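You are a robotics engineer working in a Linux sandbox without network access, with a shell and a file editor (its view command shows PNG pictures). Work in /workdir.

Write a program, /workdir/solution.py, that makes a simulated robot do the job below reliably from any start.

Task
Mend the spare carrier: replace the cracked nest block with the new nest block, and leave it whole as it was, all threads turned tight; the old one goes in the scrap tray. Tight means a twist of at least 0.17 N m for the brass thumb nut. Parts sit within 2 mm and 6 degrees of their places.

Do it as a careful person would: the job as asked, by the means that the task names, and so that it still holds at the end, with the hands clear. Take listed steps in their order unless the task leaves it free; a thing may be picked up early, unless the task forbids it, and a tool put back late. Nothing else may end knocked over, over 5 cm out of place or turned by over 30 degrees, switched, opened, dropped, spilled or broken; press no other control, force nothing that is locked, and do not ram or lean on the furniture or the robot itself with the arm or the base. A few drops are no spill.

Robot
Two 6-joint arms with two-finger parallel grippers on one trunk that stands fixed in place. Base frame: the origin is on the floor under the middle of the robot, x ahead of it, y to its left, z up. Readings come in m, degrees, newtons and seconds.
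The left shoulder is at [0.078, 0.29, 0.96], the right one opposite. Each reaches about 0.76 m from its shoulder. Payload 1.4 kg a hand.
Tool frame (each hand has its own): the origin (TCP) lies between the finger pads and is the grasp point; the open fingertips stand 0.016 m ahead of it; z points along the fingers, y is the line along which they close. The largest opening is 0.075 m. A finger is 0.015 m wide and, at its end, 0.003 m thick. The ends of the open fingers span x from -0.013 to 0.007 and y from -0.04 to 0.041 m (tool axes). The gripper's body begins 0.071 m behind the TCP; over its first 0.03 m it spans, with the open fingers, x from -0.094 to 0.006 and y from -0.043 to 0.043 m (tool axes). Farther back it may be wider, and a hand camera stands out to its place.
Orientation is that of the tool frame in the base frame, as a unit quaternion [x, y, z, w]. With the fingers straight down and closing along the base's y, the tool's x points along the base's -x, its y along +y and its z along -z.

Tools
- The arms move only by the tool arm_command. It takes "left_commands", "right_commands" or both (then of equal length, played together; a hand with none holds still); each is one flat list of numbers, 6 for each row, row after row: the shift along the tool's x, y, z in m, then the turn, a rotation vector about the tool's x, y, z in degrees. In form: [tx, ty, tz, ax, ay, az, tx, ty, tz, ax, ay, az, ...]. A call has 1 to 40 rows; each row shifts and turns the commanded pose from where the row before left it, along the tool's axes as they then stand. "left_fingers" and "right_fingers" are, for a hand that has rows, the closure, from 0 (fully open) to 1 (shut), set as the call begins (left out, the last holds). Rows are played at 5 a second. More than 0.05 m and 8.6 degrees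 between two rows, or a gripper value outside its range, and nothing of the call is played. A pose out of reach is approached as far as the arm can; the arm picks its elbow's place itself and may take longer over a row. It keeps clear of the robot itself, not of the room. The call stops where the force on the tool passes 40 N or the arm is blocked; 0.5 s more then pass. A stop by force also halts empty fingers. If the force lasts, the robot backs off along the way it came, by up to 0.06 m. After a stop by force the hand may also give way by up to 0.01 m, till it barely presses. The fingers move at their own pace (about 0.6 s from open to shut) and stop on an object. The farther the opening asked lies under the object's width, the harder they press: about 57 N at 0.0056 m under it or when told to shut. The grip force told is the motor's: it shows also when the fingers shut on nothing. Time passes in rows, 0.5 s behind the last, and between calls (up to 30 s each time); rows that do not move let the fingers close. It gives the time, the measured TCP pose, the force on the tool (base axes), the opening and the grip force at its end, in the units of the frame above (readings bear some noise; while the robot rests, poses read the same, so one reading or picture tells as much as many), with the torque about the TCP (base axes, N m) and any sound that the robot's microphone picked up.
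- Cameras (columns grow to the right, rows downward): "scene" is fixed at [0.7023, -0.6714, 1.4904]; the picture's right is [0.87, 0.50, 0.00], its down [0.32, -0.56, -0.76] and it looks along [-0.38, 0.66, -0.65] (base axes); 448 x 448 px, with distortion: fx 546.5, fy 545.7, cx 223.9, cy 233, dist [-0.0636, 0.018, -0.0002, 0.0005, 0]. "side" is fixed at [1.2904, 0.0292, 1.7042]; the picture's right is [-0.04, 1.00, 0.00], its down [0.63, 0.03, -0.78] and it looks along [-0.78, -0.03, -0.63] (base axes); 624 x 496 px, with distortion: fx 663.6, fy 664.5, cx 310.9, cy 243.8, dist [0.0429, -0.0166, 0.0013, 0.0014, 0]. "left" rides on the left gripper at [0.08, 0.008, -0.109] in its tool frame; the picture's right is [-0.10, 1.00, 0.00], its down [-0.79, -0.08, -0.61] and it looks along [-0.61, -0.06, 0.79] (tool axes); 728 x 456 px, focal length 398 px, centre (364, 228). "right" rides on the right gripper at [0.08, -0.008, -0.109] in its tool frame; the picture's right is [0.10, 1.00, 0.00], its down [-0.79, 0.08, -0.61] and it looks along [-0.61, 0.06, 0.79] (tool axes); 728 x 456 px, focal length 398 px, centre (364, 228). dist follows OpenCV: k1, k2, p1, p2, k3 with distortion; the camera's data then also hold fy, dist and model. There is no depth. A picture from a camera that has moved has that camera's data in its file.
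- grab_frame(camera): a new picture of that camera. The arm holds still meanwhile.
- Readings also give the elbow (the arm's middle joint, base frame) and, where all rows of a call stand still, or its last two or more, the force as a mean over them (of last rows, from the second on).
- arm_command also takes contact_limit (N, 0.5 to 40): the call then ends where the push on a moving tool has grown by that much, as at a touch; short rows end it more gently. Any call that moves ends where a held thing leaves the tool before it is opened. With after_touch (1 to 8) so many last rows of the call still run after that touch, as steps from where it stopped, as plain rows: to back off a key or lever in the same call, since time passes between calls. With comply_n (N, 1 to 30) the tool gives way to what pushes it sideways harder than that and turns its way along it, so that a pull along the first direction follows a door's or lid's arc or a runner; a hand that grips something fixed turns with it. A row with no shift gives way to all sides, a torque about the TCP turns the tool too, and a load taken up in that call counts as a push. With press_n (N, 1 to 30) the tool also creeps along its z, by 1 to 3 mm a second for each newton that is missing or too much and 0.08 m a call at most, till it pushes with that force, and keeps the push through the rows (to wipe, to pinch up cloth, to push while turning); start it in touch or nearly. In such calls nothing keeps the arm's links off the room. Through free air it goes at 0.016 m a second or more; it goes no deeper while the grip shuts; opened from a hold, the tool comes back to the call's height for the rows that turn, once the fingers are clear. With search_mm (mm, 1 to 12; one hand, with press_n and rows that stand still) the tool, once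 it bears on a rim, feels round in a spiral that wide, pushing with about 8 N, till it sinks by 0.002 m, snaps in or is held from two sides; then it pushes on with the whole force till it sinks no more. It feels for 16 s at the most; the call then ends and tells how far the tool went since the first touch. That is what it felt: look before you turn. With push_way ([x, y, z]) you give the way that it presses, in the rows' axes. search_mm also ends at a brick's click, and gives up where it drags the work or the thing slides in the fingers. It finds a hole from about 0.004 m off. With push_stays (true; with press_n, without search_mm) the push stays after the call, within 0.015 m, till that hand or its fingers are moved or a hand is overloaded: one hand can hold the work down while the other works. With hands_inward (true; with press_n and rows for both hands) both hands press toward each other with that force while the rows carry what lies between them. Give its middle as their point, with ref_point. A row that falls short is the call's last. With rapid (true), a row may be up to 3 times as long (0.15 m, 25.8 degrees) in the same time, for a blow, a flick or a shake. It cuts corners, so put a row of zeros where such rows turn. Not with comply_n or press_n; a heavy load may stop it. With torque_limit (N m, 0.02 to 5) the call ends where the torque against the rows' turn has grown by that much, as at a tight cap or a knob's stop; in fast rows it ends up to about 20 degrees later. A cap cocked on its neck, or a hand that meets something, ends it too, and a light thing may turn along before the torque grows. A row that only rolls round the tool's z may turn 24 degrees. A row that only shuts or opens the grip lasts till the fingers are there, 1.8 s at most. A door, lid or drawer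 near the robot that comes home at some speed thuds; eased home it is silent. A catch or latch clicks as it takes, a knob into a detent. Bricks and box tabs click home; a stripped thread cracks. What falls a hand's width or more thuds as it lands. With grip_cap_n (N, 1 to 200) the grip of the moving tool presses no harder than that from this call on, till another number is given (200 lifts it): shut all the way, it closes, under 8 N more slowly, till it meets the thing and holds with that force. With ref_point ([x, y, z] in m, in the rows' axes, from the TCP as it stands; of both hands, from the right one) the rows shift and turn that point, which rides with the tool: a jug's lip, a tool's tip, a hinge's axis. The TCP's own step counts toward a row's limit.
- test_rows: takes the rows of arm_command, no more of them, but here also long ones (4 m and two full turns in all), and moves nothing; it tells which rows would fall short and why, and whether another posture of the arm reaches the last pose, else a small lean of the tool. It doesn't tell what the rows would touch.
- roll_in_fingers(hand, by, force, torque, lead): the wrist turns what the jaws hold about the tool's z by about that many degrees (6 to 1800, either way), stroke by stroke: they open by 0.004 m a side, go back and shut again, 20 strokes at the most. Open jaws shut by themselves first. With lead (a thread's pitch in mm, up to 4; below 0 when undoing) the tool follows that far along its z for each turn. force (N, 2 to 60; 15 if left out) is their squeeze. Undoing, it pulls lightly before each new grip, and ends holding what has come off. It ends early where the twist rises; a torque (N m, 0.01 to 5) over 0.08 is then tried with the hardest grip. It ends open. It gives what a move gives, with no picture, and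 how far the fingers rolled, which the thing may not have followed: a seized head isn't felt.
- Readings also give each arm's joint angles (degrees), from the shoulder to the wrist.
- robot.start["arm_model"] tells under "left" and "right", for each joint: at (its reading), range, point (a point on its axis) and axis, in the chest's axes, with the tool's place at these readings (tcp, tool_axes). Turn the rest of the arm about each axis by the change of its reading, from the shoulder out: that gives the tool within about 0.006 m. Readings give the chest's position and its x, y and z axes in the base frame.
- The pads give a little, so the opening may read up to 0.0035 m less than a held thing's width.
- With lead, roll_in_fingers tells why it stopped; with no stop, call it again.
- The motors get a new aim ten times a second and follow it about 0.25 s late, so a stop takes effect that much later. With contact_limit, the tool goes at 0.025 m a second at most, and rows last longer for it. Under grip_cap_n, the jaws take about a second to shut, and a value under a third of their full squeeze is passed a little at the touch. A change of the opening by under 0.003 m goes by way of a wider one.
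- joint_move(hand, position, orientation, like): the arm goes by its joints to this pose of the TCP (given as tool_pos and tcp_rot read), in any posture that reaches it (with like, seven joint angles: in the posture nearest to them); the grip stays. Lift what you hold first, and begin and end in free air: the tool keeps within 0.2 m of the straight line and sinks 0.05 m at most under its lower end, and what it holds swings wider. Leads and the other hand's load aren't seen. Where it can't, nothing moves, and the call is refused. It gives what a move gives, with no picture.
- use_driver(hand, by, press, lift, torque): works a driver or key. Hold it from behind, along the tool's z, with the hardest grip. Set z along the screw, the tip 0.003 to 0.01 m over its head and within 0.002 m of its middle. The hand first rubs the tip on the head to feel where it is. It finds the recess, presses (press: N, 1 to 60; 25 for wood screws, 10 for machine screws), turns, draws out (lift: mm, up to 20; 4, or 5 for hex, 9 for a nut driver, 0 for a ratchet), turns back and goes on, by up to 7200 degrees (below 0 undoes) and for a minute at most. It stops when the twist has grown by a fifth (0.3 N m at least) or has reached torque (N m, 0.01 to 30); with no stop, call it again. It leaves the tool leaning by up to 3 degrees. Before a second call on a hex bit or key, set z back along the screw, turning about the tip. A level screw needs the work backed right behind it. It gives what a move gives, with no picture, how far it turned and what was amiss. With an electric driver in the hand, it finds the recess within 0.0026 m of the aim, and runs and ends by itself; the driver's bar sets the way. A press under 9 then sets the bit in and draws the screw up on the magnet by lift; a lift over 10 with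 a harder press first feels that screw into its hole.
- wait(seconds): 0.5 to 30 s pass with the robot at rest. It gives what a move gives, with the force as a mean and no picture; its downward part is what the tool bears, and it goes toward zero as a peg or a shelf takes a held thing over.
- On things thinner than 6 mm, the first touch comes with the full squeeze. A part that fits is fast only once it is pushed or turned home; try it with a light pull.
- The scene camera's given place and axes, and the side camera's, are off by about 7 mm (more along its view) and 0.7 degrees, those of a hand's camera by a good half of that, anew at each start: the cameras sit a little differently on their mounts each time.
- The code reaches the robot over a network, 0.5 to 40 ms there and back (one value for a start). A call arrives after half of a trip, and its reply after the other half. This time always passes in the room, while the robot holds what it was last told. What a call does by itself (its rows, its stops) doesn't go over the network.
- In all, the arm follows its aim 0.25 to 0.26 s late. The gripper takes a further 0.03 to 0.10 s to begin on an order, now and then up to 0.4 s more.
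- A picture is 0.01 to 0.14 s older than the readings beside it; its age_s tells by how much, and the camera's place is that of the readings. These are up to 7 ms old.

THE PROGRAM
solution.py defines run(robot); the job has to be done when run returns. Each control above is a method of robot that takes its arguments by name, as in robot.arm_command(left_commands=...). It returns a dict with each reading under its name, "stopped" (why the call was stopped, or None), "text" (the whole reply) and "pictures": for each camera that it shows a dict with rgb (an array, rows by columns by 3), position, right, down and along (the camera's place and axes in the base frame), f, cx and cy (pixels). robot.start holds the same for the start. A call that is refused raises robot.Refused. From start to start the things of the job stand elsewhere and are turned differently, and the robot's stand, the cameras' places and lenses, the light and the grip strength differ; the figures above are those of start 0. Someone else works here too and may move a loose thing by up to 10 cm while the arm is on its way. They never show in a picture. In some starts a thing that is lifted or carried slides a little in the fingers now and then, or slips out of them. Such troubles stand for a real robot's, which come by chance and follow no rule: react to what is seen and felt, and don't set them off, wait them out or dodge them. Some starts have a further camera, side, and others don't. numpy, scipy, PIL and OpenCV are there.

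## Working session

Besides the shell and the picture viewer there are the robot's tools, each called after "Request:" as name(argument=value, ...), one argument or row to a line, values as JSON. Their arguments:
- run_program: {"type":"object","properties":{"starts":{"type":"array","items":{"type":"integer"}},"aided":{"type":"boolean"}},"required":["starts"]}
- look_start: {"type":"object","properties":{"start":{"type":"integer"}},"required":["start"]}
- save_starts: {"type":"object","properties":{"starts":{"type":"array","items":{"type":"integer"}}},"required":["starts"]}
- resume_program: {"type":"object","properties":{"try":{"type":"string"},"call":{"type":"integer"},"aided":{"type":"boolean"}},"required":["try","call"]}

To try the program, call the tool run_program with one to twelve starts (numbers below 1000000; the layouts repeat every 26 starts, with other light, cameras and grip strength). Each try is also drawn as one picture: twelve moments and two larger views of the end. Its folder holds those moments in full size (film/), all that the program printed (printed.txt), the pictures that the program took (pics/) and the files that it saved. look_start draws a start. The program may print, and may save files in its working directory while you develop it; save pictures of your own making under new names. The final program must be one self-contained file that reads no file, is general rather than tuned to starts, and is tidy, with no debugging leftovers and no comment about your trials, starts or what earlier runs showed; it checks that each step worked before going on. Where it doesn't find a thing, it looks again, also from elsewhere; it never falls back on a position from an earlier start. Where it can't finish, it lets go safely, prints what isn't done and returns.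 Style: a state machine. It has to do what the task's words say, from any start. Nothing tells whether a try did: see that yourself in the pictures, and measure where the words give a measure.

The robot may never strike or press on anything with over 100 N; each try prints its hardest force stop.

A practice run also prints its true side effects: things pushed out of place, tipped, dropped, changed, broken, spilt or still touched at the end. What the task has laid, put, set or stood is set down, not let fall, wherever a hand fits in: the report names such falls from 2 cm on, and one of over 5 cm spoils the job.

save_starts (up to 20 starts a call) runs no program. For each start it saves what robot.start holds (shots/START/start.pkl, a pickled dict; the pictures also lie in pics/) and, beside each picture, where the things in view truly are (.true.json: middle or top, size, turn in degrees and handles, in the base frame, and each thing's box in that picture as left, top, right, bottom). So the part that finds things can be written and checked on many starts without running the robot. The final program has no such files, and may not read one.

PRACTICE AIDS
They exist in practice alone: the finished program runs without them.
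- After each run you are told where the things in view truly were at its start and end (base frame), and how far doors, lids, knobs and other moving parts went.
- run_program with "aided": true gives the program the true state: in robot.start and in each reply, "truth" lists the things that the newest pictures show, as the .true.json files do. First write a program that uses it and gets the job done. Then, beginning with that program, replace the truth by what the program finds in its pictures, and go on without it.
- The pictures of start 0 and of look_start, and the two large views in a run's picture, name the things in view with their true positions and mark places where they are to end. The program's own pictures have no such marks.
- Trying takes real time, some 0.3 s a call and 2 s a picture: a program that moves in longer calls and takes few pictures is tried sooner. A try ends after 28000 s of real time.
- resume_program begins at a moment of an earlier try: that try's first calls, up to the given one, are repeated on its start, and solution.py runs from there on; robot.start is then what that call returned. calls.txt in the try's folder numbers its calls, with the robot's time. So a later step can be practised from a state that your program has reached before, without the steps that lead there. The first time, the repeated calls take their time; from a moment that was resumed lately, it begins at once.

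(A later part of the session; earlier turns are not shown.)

```bash
cd /workdir; ls; ls dev runs; wc -l dev/core.py dev/job.py dev/devrun.py; cat dev/core.py
```

```text
dev
pics
runs
shots
solution.py
start0
dev:
X.pkl
__pycache__
ba.py
core.py
dbg.py
devrun.py
err1.py
err2.py
exp.py
fing.py
fing2.py
geo1.py
geo2.py
grid.py
job.py
kin.py
lib.py
lst.py
m.png
mont.py
off.py
plan_test.py
poses6.pkl
poses6b.pkl
sends.py
t.py
t2.py
t3.py
trk.py

runs:
003_start0
004_start0
005_start1
006_start1
007_start4
008_start0
009_start2
010_start1
011_start1
012_start1
013_start1
014_start1
015_start1
016_start16
016_start2
016_start3
017_start16
018_start16
  688 dev/core.py
  826 dev/job.py
   81 dev/devrun.py
 1595 total
from types import SimpleNamespace

import cv2
import numpy as np
from scipy.spatial.transform import Rotation

MM = 0.001
TABLE = 0.800
PLATE = TABLE + 0.022
inv = np.linalg.inv


class Trouble(Exception):
    """A step has not worked; the message says what was seen or felt."""


# ---------------------------------------------------------------- poses

def rotation(vector):
    return cv2.Rodrigues(np.asarray(vector, float))[0]


def rotation_vector(matrix):
    return Rotation.from_matrix(matrix).as_rotvec()


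def frame(turn, place):
    pose = np.eye(4)
    pose[:3, :3], pose[:3, 3] = turn, place
    return pose


def at(x=0.0, y=0.0, z=0.0, yaw=0.0, pitch=0.0, roll=0.0):
    """A pose from millimetres and degrees."""
    turn = Rotation.from_euler('ZYX', [yaw, pitch, roll], degrees=True).as_matrix()
    return frame(turn, np.array([x, y, z], float) * MM)


def twist(step):
    """A pose from a shift and a rotation vector."""
    return frame(rotation(step[3:]), step[:3])


def untwist(pose):
    return np.r_[pose[:3, 3], rotation_vector(pose[:3, :3])]


def nudged(pose, step):
    """The pose shifted and turned about its own origin, in the outer axes."""
    return frame(rotation(step[3:]) @ pose[:3, :3], pose[:3, 3] + step[:3])


def gap(pose, goal):
    """The step that nudges pose into goal."""
    return np.r_[goal[:3, 3] - pose[:3, 3], rotation_vector(goal[:3, :3] @ pose[:3, :3].T)]


def apply(pose, points):
    return np.asarray(points) @ pose[:3, :3].T + pose[:3, 3]


def offset(pose, origin):
    """Where a pose lies from another, in that one's axes: millimetres and degrees."""
    step = untwist(inv(origin) @ pose)
    return np.r_[step[:3] / MM, np.degrees(step[3:])]


def heading(pose):
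    return np.degrees(np.arctan2(pose[1, 0], pose[0, 0]))


def wrap(angle, period=360.0):
    return (angle + period / 2) % period - period / 2


def spread(shift, lift, tilt, yaw):
    """Standard deviations of a pose, from millimetres and degrees."""
    return np.r_[np.array([shift, shift, lift]) * MM, np.radians([tilt, tilt, yaw])]


# ---------------------------------------------------------------- outlines of the things

class Outline:
    """Edge points of a thing, and the solids that hide what lies behind it (given in mm).

    A point may have a side that is the brighter, and a side from which alone it is an edge."""

    def __init__(self, parts=()):
        self.points, self.tangents, self.bright, self.facing = (np.zeros((0, 3)) for _ in range(4))
        self.boxes, self.discs, self.parts = [], [], list(parts)
        for shape, pose in parts:
            self.add(apply(pose, shape.points) / MM, *(v @ pose[:3, :3].T for v in (shape.tangents, shape.bright, shape.facing)))

    def add(self, points, tangents, bright, facing=(0, 0, 0)):
        self.points = np.vstack([self.points, points * MM])
        self.tangents = np.vstack([self.tangents, np.broadcast_to(tangents, points.shape)])
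        self.bright = np.vstack([self.bright, np.broadcast_to(bright, points.shape)])
        self.facing = np.vstack([self.facing, np.broadcast_to(facing, points.shape)])

    def line(self, a, b, step=2.5, bright=(0, 0, 0), facing=(0, 0, 0)):
        a, b = np.array(a, float), np.array(b, float)
        length = np.linalg.norm(b - a)
        count = max(1, round(length / step))
        self.add(a + np.outer((np.arange(count) + 0.5) / count, b - a), (b - a) / length, bright, facing)

    def rect(self, x0, x1, y0, y1, z, bright=0, step=2.5, facing=0):
        """bright and facing: 1 for the inside, -1 for the outside."""
        corners = np.array([(x0, y0, z), (x1, y0, z), (x1, y1, z), (x0, y1, z)], float)
        for a, b in zip(corners, np.roll(corners, 1, axis=0)):
            inward = np.sign(corners.mean(0) - (a + b) / 2) * (a == b) * (1, 1, 0)
            self.line(a, b, step, bright * inward, facing * inward)

    def posts(self, x, y, z0, z1):
        """The four upright edges of a box round the origin."""
        for corner in ((x, y), (x, -y), (-x, y), (-x, -y)):
            self.line((*corner, z0), (*corner, z1), step=2)

    def circle(self, x, y, z, radius, bright=0, count=16):
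        angles = np.arange(count) * 2 * np.pi / count
        out = np.c_[np.cos(angles), np.sin(angles), np.zeros(count)]
        self.add(np.array([x, y, z]) + radius * out, np.cross([0, 0, 1], out), -bright * out)

    def box(self, x0, x1, y0, y1, z0, z1):
        self.boxes.append(np.sort(np.array([(x0, y0, z0), (x1, y1, z1)]) * MM, axis=0))

    def disc(self, x, y, z0, z1, radius):
        self.discs.append(np.array([x, y, z0, z1, radius]) * MM)

    def hides(self, points, eye, skin=0.0002):
        rays = eye - points
        rays[np.abs(rays) < 1e-9] = 1e-9
        hidden = np.zeros(len(points), bool)
        for shape, pose in self.parts:
            hidden |= shape.hides(apply(inv(pose), points), apply(inv(pose), eye))
        for low, high in self.boxes:
            a, b = (low + skin - points) / rays, (high - skin - points) / rays
            hidden |= np.maximum(a, b).min(1) > np.minimum(a, b).max(1).clip(0)
        for x, y, z0, z1, radius in self.discs:
            aside = points[:, :2] - (x, y)
            square, mixed = (rays[:, :2] ** 2).sum(1), (aside * rays[:, :2]).sum(1)
            root = np.sqrt((mixed ** 2 - square * ((aside ** 2).sum(1) - (radius - skin) ** 2)).clip(0))
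            a, b = (z0 + skin - points[:, 2]) / rays[:, 2], (z1 - skin - points[:, 2]) / rays[:, 2]
            enter = np.maximum((-mixed - root) / square, np.minimum(a, b)).clip(0)
            hidden |= np.minimum((-mixed + root) / square, np.maximum(a, b)) > enter
        return hidden


STUD = 52.0
STRAP_FOOT, STRAP_TOP, NUT_HEIGHT = 10.0, 22.0, 14.0
PINS = ((-12, 30), (12, -30))


def carrier_outline():
    """Origin: the middle of the plate's top; y runs along the straps; the label is at -x."""
    shape = Outline()
    shape.rect(-79.7, 79.7, -79.7, 79.7, -1.2, -1, 4, facing=1)
    shape.rect(-79.7, 79.7, -79.7, 79.7, -15.2, -1, 4, facing=-1)
    shape.box(-79, 79, -79, 79, -15, -1.2)
    shape.rect(-70.6, -57.4, -32.15, 32.15, 0.1, 1)
    for end in (-1, 1):
        shape.box(-15, 15, 66 * end, 79 * end, 0, 10)
        for y in (66 * end, 79 * end):
            shape.line((-12, y, 10), (12, y, 10), 1.5)
        for side in (-1, 1):
            shape.circle(66 * side, 66 * end, 0.3, 6, 1, 20)
            shape.box(12 * side, 15 * side, 66 * end, 79 * end, 0, 14)
            shape.line((15 * side, 66 * end, 0), (15 * side, 79 * end, 0), 1.5, (-side, 0, 0))
            for x, facing in ((12, side), (15, -side)):
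                shape.line((x * side, 66 * end, 14), (x * side, 79 * end, 14), 1.5, facing=(facing, 0, 0))
            for y in (66 * end, 79 * end):
                shape.line((15 * side, y, 0), (15 * side, y, 14), 1.5)
    return shape


def block_outline():
    """Origin: the middle of the block's foot; y runs along it."""
    shape = Outline()
    shape.rect(-20, 20, -37, 37, 0, 1)
    shape.box(-20, 20, -37, 37, 0, 10)
    shape.rect(-20, 20, -22, 22, 24)
    shape.box(-20, 20, -22, 22, 9, 24)
    shape.rect(-15.9, 15.9, -21.9, 21.9, 28)
    shape.rect(-13.5, 13.5, -19.5, 19.5, 28)
    shape.rect(-7, 7, -12, 12, 24.1, -1, 2)
    shape.posts(20, 37, 0, 10)
    shape.posts(20, 22, 10, 24)
    for end, (x, y) in zip((1, -1), PINS):
        shape.line((-20, 37 * end, 10), (20, 37 * end, 10))
        shape.circle(x, y, 10, 3.3, -1, 12)
        shape.box(13.5 * end, 15.9 * end, -21.9, 21.9, 23, 28)
        shape.box(-15.9, 15.9, 19.5 * end, 21.9 * end, 23, 28)
        for side in (-1, 1):
            shape.line((20 * side, 22 * end, 10), (20 * side, 37 * end, 10))
    return shape


def strap_outline():
    """Origin: the middle of the strap's underside, on the stud; y runs along it."""
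    shape = Outline()
    shape.rect(-10, 10, -26, 26, 12, 0, 1.5)
    shape.rect(-10, 10, -26, 26, 0.2, 0, 2.5)
    shape.posts(10, 26, 0, 12)
    shape.box(-10, 10, -26, 26, 0, 12)
    return shape


def nut_outline():
    """Origin: the middle of the nut's underside."""
    shape = Outline()
    shape.circle(0, 0, 13.3, 12, 0, 48)
    shape.circle(0, 0, 0.5, 12, 0, 48)
    shape.circle(0, 0, 14, 3.3, -1, 16)
    shape.disc(0, 0, 0, 13.3, 12)
    return shape


def tray_outline():
    """The scrap tray. Origin: the middle of its foot; y runs along it."""
    shape = Outline()
    for side in (-1, 1):
        for inset, z in ((0, 31.5), (3, 31.5), (0, 1.5)):
            shape.line(((62 - inset) * side, -66, z), ((62 - inset) * side, 66, z), step=4)
            shape.line((-53, (75 - inset) * side, z), (53, (75 - inset) * side, z), step=4)
        shape.box(59 * side, 62 * side, -72, 72, 0, 31.5)
        shape.box(-59, 59, 72 * side, 75 * side, 0, 31.5)
    shape.box(-61, 61, -74, 74, 0, 4)
    return shape


CARRIER, BLOCK, STRAP, NUT, TRAY = carrier_outline(), block_outline(), strap_outline(), nut_outline(), tray_outline()
HUES = {'yellow': (36.5, 66), 'brown': (23.5, 36.5), 'orange': (10, 27)}
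FINGERTIP = 14.5


def finger_corners(opening, side):
    """Tip (inner, outer), kink, shoulder, the tip's far corner, and the pad's far end, in tool axes."""
    corners = np.array([(6.1, -0.2, 15.2), (6.1, 2.73, 15.2), (6.39, 7.42, -12.08),
                        (6.13, 21.46, -45), (-8.22, -0.2, 13.5), (-45.9, 1.84, -30)])
    return (corners + (0, opening / 2, 0)) * (1, side, 1)


def finger_outline(opening):
    shape = Outline()
    for side in (-1, 1):
        corners = finger_corners(opening, side)
        for a, b, step in ((0, 1, 1), (1, 2, 2), (2, 3, 2.2), (0, 4, 3), (4, 5, 3)):
            shape.line(corners[a], corners[b], step)
    return shape


# ---------------------------------------------------------------- pictures

PLAN_CELL = 2.0
PLAN = np.arange(0.1, 0.85, PLAN_CELL * MM), np.arange(-0.65, 0.65, PLAN_CELL * MM)


class View:
    """A picture with its camera's pose; outlines are searched for and fitted in it."""

    def __init__(self, picture):
        self.rgb = np.ascontiguousarray(picture['rgb'], np.uint8)
        axes = np.array([picture['right'], picture['down'], picture['along']]).T
        self.pose = frame(Rotation.from_matrix(axes).as_matrix(), picture['position'])
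        self.focal = np.array([picture['f'], picture.get('fy', picture['f'])])
        self.centre = np.array([picture['cx'], picture['cy']])
        if picture.get('dist') is not None:
            lens = np.array([[self.focal[0], 0, self.centre[0]], [0, self.focal[1], self.centre[1]], [0, 0, 1]])
            self.rgb = cv2.undistort(self.rgb, lens, np.array(picture['dist'], float))
        self.lab = cv2.GaussianBlur(cv2.cvtColor(self.rgb.astype(np.float32) / 255, cv2.COLOR_RGB2Lab), (0, 0), 0.7)
        self.free = np.zeros(self.rgb.shape[:2], np.uint8)
        self.free[3:-3, 3:-3] = 1
        self.edge_maps = {}

    def project(self, points):
        """Pixels of points that are given in the camera's axes."""
        return points[..., :2] / points[..., 2:].clip(0.01) * self.focal + self.centre

    def cells(self, pixels):
        rows, columns = self.free.shape
        whole = np.rint(pixels).astype(int)
        return whole[..., 1].clip(0, rows - 1), whole[..., 0].clip(0, columns - 1)

    def mask_fingers(self, mount, opening):
        cover = np.zeros_like(self.free)
        cover[380:] = 1
        for side in (-1, 1):
            corners = self.project(apply(inv(mount), finger_corners(opening, side) * MM))
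            tip, outer, kink, shoulder, far, end = corners
            polygon = [far, tip, outer, kink, shoulder, 3 * shoulder - 2 * kink, 3 * end - 2 * far]
            cv2.fillPoly(cover, [np.rint(polygon).astype(np.int32)], 1)
        self.free[cv2.dilate(cover, np.ones((9, 9), np.uint8)) > 0] = 0

    def colour(self, name):
        """For each pixel: 1 where it has the named colour."""
        hue, saturation, value = cv2.split(cv2.cvtColor(
            cv2.GaussianBlur(self.rgb, (0, 0), 0.7).astype(np.float32) / 255, cv2.COLOR_RGB2HSV))
        low, high = HUES[name]
        return ((hue > low) & (hue < high) & (value > 0.12) & (self.free > 0)) * ((saturation - 0.3) / 0.1).clip(0, 1)

    def share_of(self, name, pose, points):
        """The share of these points of a thing (mm) that show the named colour, fingers aside."""
        cells = self.cells(self.project(apply(inv(self.pose) @ pose, np.array(points) * MM)))
        return float(self.colour(name)[cells].sum() / max(1, self.free[cells].sum()))

    def patches(self, name, height, area):
        """Places of patches of a colour on a level plane, those nearest to the area (square mm) first."""
        grid = np.dstack([*np.meshgrid(*PLAN, indexing='ij'), np.full((len(PLAN[0]), len(PLAN[1])), height)])
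        pixels = self.project(apply(inv(self.pose), grid)).clip(-9, 9999).astype(np.float32)
        plan = cv2.remap(self.colour(name).astype(np.float32), pixels, None, cv2.INTER_LINEAR)
        mask = cv2.morphologyEx((plan > 0.5).astype(np.uint8), cv2.MORPH_CLOSE, np.ones((3, 3)))
        mask = cv2.morphologyEx(mask, cv2.MORPH_OPEN, np.ones((3, 3)))
        found = []
        for contour in cv2.findContours(mask, cv2.RETR_EXTERNAL, cv2.CHAIN_APPROX_SIMPLE)[0]:
            misfit = abs(np.log((cv2.contourArea(cv2.convexHull(contour)) * PLAN_CELL ** 2 + 1) / area))
            if misfit < 1.4:
                column, row = cv2.minAreaRect(contour)[0]
                found.append((misfit, (PLAN[0][0] + row * PLAN_CELL * MM, PLAN[1][0] + column * PLAN_CELL * MM)))
        return [place for _, place in sorted(found)]

    def unhidden(self, shape, pose, others):
        clear = ((apply(inv(pose), self.pose[:3, 3]) - shape.points) * shape.facing).sum(1) >= 0
        for solid, place in [(shape, pose), *others]:
            back = inv(place)
            clear &= ~solid.hides(apply(back @ pose, shape.points), apply(back, self.pose[:3, 3]))
        return clear

    def normals(self, shape, pose, chosen):
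        """Pixels of the chosen edge points, their normals, and the side that should be the brighter."""
        local = inv(self.pose) @ pose
        points = shape.points[chosen]
        pixels = self.project(apply(local, points))
        along = self.project(apply(local, points + 1e-4 * shape.tangents[chosen])) - pixels
        normals = along[:, ::-1] * (-1, 1) / (np.linalg.norm(along, axis=1, keepdims=True) + 1e-12)
        brighter = self.project(apply(local, points + 1e-4 * shape.bright[chosen])) - pixels
< truncated lines 396-462 >
...ust = weights / (1 + (miss / max(0.6, 0.5 * radius * 0.7 ** turn)) ** 2) ** 2
                normal = slope.T @ (slope * trust[:, None]) + np.diag(sigma ** -2.0)
                pose = pose @ twist(np.linalg.solve(normal, slope.T @ (trust * miss) - untwist(back @ pose) / sigma ** 2))
        return pose, float(((np.abs(miss) < 0.9) & (weights > 0.25)).mean()), int(chosen.sum())

    def match(self, shape, poses, reach, sigma, others=()):
        """Searches and then fits; gives the best of the fits."""
        scale = self.focal[0] * MM / np.linalg.norm(poses[0][:3, 3] - self.pose[:3, 3])
        step = 2.0 if reach > 10 else 1.0
        blur = int(np.clip(round(0.6 * step * scale), 1, 3))
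        starts = self.search(shape, poses, reach, step, blur, others, keep=3)
        radii = (3 * blur + 1, 2 * blur + 1, blur + 1, 2, 2)
        return max((self.fit(shape, start, sigma, radii, others) for start in starts), key=lambda fit: fit[1] * fit[2] ** 0.5)


def level(place, height, yaw=0.0):
    """An upright pose at a place on the bench (m)."""
    return frame(at(yaw=yaw)[:3, :3], (place[0], place[1], height))


def levelled(pose, height):
    return level(pose[:2, 3], height, heading(pose))


# ---------------------------------------------------------------- an arm

class Chain:
    """The kinematics of the six moving joints."""
    JOINTS = [0, 1, 3, 4, 5, 6]

    def __init__(self, start, hand):
        model, chest = start['arm_model'][hand], frame(np.array(start['chest axes']).T, start['chest position'])
        self.zero = np.radians(model['at'])[self.JOINTS]
        self.limits = np.radians(model['range'])[self.JOINTS]
        self.points = apply(chest, model['point'])[self.JOINTS]
        axes = (np.array(model['axis']) @ chest[:3, :3].T)[self.JOINTS]
        self.axes = axes / np.linalg.norm(axes, axis=1, keepdims=True)
        tool = chest @ frame(np.array(model['tool_axes']).T, model['tcp'])
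        self.tool = frame(Rotation.from_matrix(tool[:3, :3]).as_matrix(), tool[:3, 3])

    def forward(self, joints):
        """The tool's pose and its Jacobian."""
        moved, points, axes = np.eye(4), np.zeros((6, 3)), np.zeros((6, 3))
        for i, (point, axis) in enumerate(zip(self.points, self.axes)):
            points[i], axes[i] = apply(moved, point), moved[:3, :3] @ axis
            turn = rotation(axis * (joints[i] - self.zero[i]))
            moved = moved @ frame(turn, point - turn @ point)
        pose = moved @ self.tool
        return pose, np.vstack([np.cross(axes, pose[:3, 3] - points).T, axes.T])

    def solve(self, goal, joints):
        for _ in range(40):
            pose, jacobian = self.forward(joints)
            miss = gap(pose, goal)
            if np.abs(miss).max() < 1e-5:
                return joints
            step = np.linalg.solve(jacobian.T @ jacobian + 1e-5 * np.eye(6), jacobian.T @ miss)
            joints = joints + step * min(1, 0.3 / np.abs(step).max())
        return None


class Arm:
    """Moves a hand to true poses: allows for the joints' friction and for the error of their readings."""
    FRICTION = np.radians([0.3, 1.5, 0.6, 0.5, 0.6, 0.5])
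    SMALLEST = np.radians([0.08, 0.7, 0.2, 0.12, 0.12, 0.4])
    STRAIGHTEST = 35.0
    JOINT_ERROR = np.radians([1.2, 1.2, 1.2, 1.5, 1.5, 2.0])
    LOOSE_ERROR = spread(2.5, 2.5, 0.4, 0.4)

    def __init__(self, robot, hand):
        self.robot, self.hand = robot, hand
        self.chain = Chain(robot.start, hand)
        self.lag = np.array([-self.FRICTION, self.FRICTION])
        self.errors = np.zeros(15)
        self.doubt = np.diag(np.r_[self.JOINT_ERROR, self.LOOSE_ERROR, np.ones(3)] ** 2)
        self.note(robot.start)
        self.command, self.last_look = self.read, self.joints
        self.mount = inv(self.read) @ View(robot.start['pictures'][hand]).pose
        self.nominal_mount, self.mount_share, self.astray = self.mount, 0.0, False
        self.calibrate(robot.start['pictures'][hand])

    def note(self, reply):
        self.reply = reply
        self.read = frame(Rotation.from_quat(reply[self.hand + '_tcp_rot']).as_matrix(), reply[self.hand + '_tool_pos'])
        rough = np.radians(reply[self.hand + '_joint angles'])[Chain.JOINTS]
        fine = self.chain.solve(self.read, rough)
        self.joints = rough if fine is None else fine
        self.opening = reply[self.hand + '_opening'] / MM
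        self.force = np.array(reply[self.hand + '_contact_force'])
        self.moment = np.array(reply[self.hand + '_moment'])

    def correction(self, joints):
        return self.chain.forward(joints)[1] @ self.errors[:6] + self.errors[6:12]

    @property
    def pose(self):
        return nudged(self.read, self.correction(self.joints))

    def joints_for(self, goal, near):
        """The joint readings at which the tool truly stands at the goal, or None."""
        for _ in range(2):
            near = self.chain.solve(nudged(goal, -self.correction(near)), near)
            if near is None:
                break
        return near

    def learn(self, carrier, seen, moved):
        """Kalman update of the reading errors from the carrier as seen; gives the carrier's level pose."""
        keep = np.exp(-np.linalg.norm((self.joints - self.last_look) * (1, 1, 1, 1, 1, 0.3)) / 2 - 0.02)
        self.last_look = self.joints
        before = self.pose
        in_tool = inv(before) @ seen
        fade = np.r_[np.ones(6), np.full(6, keep), np.ones(3)]
        noise = np.r_[np.zeros(6), self.LOOSE_ERROR ** 2 * (1 - keep ** 2), np.ones(3) if moved else spread(0.3, 0, 0, 0.1)[[0, 1, 5]] ** 2]
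        self.errors[12:] = 0
        self.errors, self.doubt = self.errors * fade, self.doubt * np.outer(fade, fade) + np.diag(noise)
        gain = None
        for _ in range(3):
            tool = self.pose
            seen = tool @ in_tool
            level = nudged(carrier, np.r_[self.errors[12:14], 0, 0, 0, self.errors[14]])
            if gain is None:
                lever = np.eye(6)
                lever[:3, 3:] = np.cross(np.eye(3), seen[:3, 3] - tool[:3, 3]).T
                slope = np.c_[lever @ self.chain.forward(self.joints)[1], lever, -np.eye(6)[:, [0, 1, 5]]]
                total = slope @ self.doubt @ slope.T + np.diag(spread(0.1, 0.2, 0.15, 0.1) ** 2)
                gain, first = self.doubt @ slope.T @ inv(total), self.errors
                self.doubt = self.doubt - gain @ slope @ self.doubt
            self.errors = first + gain @ (gap(seen, level) + slope @ (self.errors - first))
        return nudged(carrier, np.r_[self.errors[12:14], 0, 0, 0, self.errors[14]])

    def look(self):
        picture = self.robot.grab_frame(camera=self.hand)['pictures'][self.hand]
        if self.mount_share < 0.85 and self.opening > 70:
            self.calibrate(picture)
        view = View(picture)
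        view.pose = self.pose @ self.mount
        view.mask_fingers(self.mount, self.opening)
        return view

    def calibrate(self, picture):
        """Finds where the camera truly sits on the hand, from the outline of the fingers."""
        view = View(picture)
        view.pose = np.eye(4)
        shape = Outline([(finger_outline(self.opening), inv(self.nominal_mount))])
        starts = view.search(shape, [at(z=z) for z in np.arange(-15, 15.1, 1.5)], 9, 0.6, 1, keep=3)
        for start in starts:
            shift, share, _ = view.fit(shape, start, spread(3, 5, 0.3, 0.3), (4, 3, 2, 2), prior=np.eye(4))
            if share > self.mount_share:
                self.mount, self.mount_share = self.nominal_mount @ inv(shift), share

    def posture(self, goal):
        """The joints for a pose, with the elbow up and the wrist unflipped, or None."""
        side, (x, y) = (1 if self.hand == 'left' else -1), goal[:2, 3] - self.chain.points[0, :2]
        swivel = np.arctan2(-side * y, x)
        roll = np.radians(wrap(heading(goal) - 180)) + side * swivel
        return self.joints_for(goal, np.array([swivel, 0.6, 1.3, 0.9, 1.57, np.clip(roll, -2, 2)]))

    def room(self, *goals):
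        """The least angle (degrees) that a joint has to spare at any of these poses."""
        least = 90.0
        for goal in goals:
            joints = self.posture(goal)
            if joints is None:
                return -90.0
            spare = np.minimum(joints - self.chain.limits[:, 0], self.chain.limits[:, 1] - joints)
            least = min(least, np.degrees(spare.min()), np.degrees(joints[2]) - self.STRAIGHTEST)
        return least

    def send(self, commands, **options):
        """Plays one row for each commanded pose."""
        rows, last = [], self.command
        for command in commands:
            whole, origin = gap(last, command), last
            size = max(np.linalg.norm(whole[:3]) / 0.045, np.linalg.norm(whole[3:]) / np.radians(8.3))
            parts = int(size / (3 if options.get('rapid') else 1)) + 1
            for part in range(parts):
                pose = nudged(origin, whole * (part + 1) / parts)
                step = untwist(inv(last) @ pose)
                rows.append((np.r_[step[:3], np.degrees(step[3:])], pose))
                last = pose
        for first in range(0, len(rows), 40):
            batch = rows[first:first + 40]
            options[self.hand + '_commands'] = [float(value) for row, _ in batch for value in row]
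            self.note(self.robot.arm_command(**options))
            self.command = batch[-1][1]
            if self.reply['stopped'] or 'out of reach' in self.reply['text']:
                self.command, self.astray = self.read, True
                raise Trouble('the %s arm stopped short: %s' % (self.hand, self.reply['stopped'] or 'out of reach'))

    def restart(self):
        """Tells the arm, in free air, an absolute pose, so that its command is known again."""
        goal = nudged(self.read, [0, 0, 0.012, 0, 0, 0])
        self.note(self.robot.joint_move(
            hand=self.hand, position=goal[:3, 3].tolist(), like=list(self.reply[self.hand + '_joint angles']),
            orientation=Rotation.from_matrix(goal[:3, :3]).as_quat().tolist()))
        self.command, self.astray = goal, False

    def lead(self):
        """How far the commanded joints are ahead of the read ones."""
        commanded = self.chain.solve(self.command, self.joints)
        return np.zeros(6) if commanded is None else commanded - self.joints

    def follow(self, path, rest=0, **options):
        """Plays a path of joint readings, each joint's command leading by its friction."""
        joints, lead, commands = self.joints, self.lead(), []
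        for after in path:
            lead = np.clip(lead + 4 * (after - joints), self.lag[0], self.lag[1])
            joints = after
            commands.append(self.chain.forward(joints + lead)[0])
        self.send(commands + commands[-1:] * rest, **options)

    def move(self, *goals, pace=20.0, swing=7.5, **options):
        """Goes straight through the goals, by at most pace (mm) and swing (degrees) a row."""
        path, last = [self.joints], self.pose
        for goal in goals:
            whole = gap(last, goal)
            parts = int(max(np.linalg.norm(whole[:3]) / MM / pace, np.degrees(np.linalg.norm(whole[3:])) / swing)) + 1
            for part in range(parts):
                path.append(self.joints_for(nudged(last, whole * (part + 1) / parts), path[-1]))
                if path[-1] is None:
                    raise Trouble('a pose is out of reach of the %s arm' % self.hand)
            last = goal
        self.follow(path[1:], rapid=swing > 8, **options)

    def raised(self, joints, height):
        """The joints with the shoulder lifted, where need be, till the tool is at that height."""
        joints = joints.copy()
        for _ in range(2):
            pose, jacobian = self.chain.forward(joints)
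            joints[1] += max(0, height - pose[2, 3] - self.correction(joints)[2]) / min(jacobian[2, 1], -0.15)
        return joints

    def travel(self, goal):
        """Goes by the joints from one place in free air to another, in an arch."""
        target, start = self.posture(goal), self.pose
        if target is None:
            raise Trouble('a pose is out of reach of the %s arm' % self.hand)
        distance = np.linalg.norm(goal[:3, 3] - start[:3, 3])
        parts = int(max(distance / 0.04, np.abs(target - self.joints).max() / np.radians(12), 2)) + 1
        path = []
        for share in np.arange(1, parts + 1) / parts:
            arch = min(0.04, 0.3 * distance) * min(1, 4 * share, 4 * (1 - share))
            height = start[2, 3] + share * (goal[2, 3] - start[2, 3]) + arch
            path.append(self.raised(self.joints + share * (target - self.joints), height))
        self.follow(path, rapid=True)

    def miss(self, goal):
        return gap(self.pose, goal)

    def settle(self, goal, within=1.0, height=1.5, tries=6):
        """Works the tool to the goal in free air, with those joints that have far enough to go."""
        weights = np.array([1, 1, 0.7, 0.04, 0.04, 0.06])
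        for _ in range(tries):
            miss = self.miss(goal)
            if np.linalg.norm(miss[:2]) < within * MM and abs(miss[2]) < height * MM \
                    and np.linalg.norm(miss[3:]) < np.radians(1.5 * within):
                return
            before, jacobian = self.joints, self.chain.forward(self.joints)[1] * weights[:, None]
            used = np.ones(6, bool)
            while True:
                step = np.zeros(6)
                step[used] = np.linalg.lstsq(jacobian[:, used], miss * weights, rcond=None)[0]
                worth = np.where(used, np.abs(step) / self.SMALLEST, np.inf)
                if worth.min() >= 1 or used.sum() == 1:
                    break
                used[worth.argmin()] = False
            way, middle = ((step > 0).astype(int), np.arange(6)), self.lag.mean(0)
            rest = np.clip(self.lead(), middle - self.FRICTION / 2, middle + self.FRICTION / 2)
            self.send([self.chain.forward(before + np.where(used, step + self.lag[way], rest))[0]])
            self.lag[way] += used * 0.5 * np.clip(before + step - self.joints, -0.008, 0.008)
            self.lag = np.clip(self.lag, np.outer([-2.2, 0], self.FRICTION), np.outer([0, 2.2], self.FRICTION))

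    def jaws(self, opening, force=200.0):
        """Sets the fingers to an opening (mm), pressing with at most that force."""
        closure = float(np.clip(1 - opening / 75.0, 0, 1))
        self.send([self.command], grip_cap_n=force, **{self.hand + '_fingers': closure})


def lifted(pose, height):
    return nudged(pose, [0, 0, height * MM, 0, 0, 0])


def grip_pose(x, y, z, yaw, pitch=0.0, roll=0.0):
    """The tool with the middle of its fingertips at a point (mm), fingers down, the camera toward -x at yaw 0.

    With a pitch the fingers point away from the camera's side."""
    return at(x, y, z, yaw, -pitch, roll) @ at(pitch=180) @ at(1.0, 0, -FINGERTIP)
```

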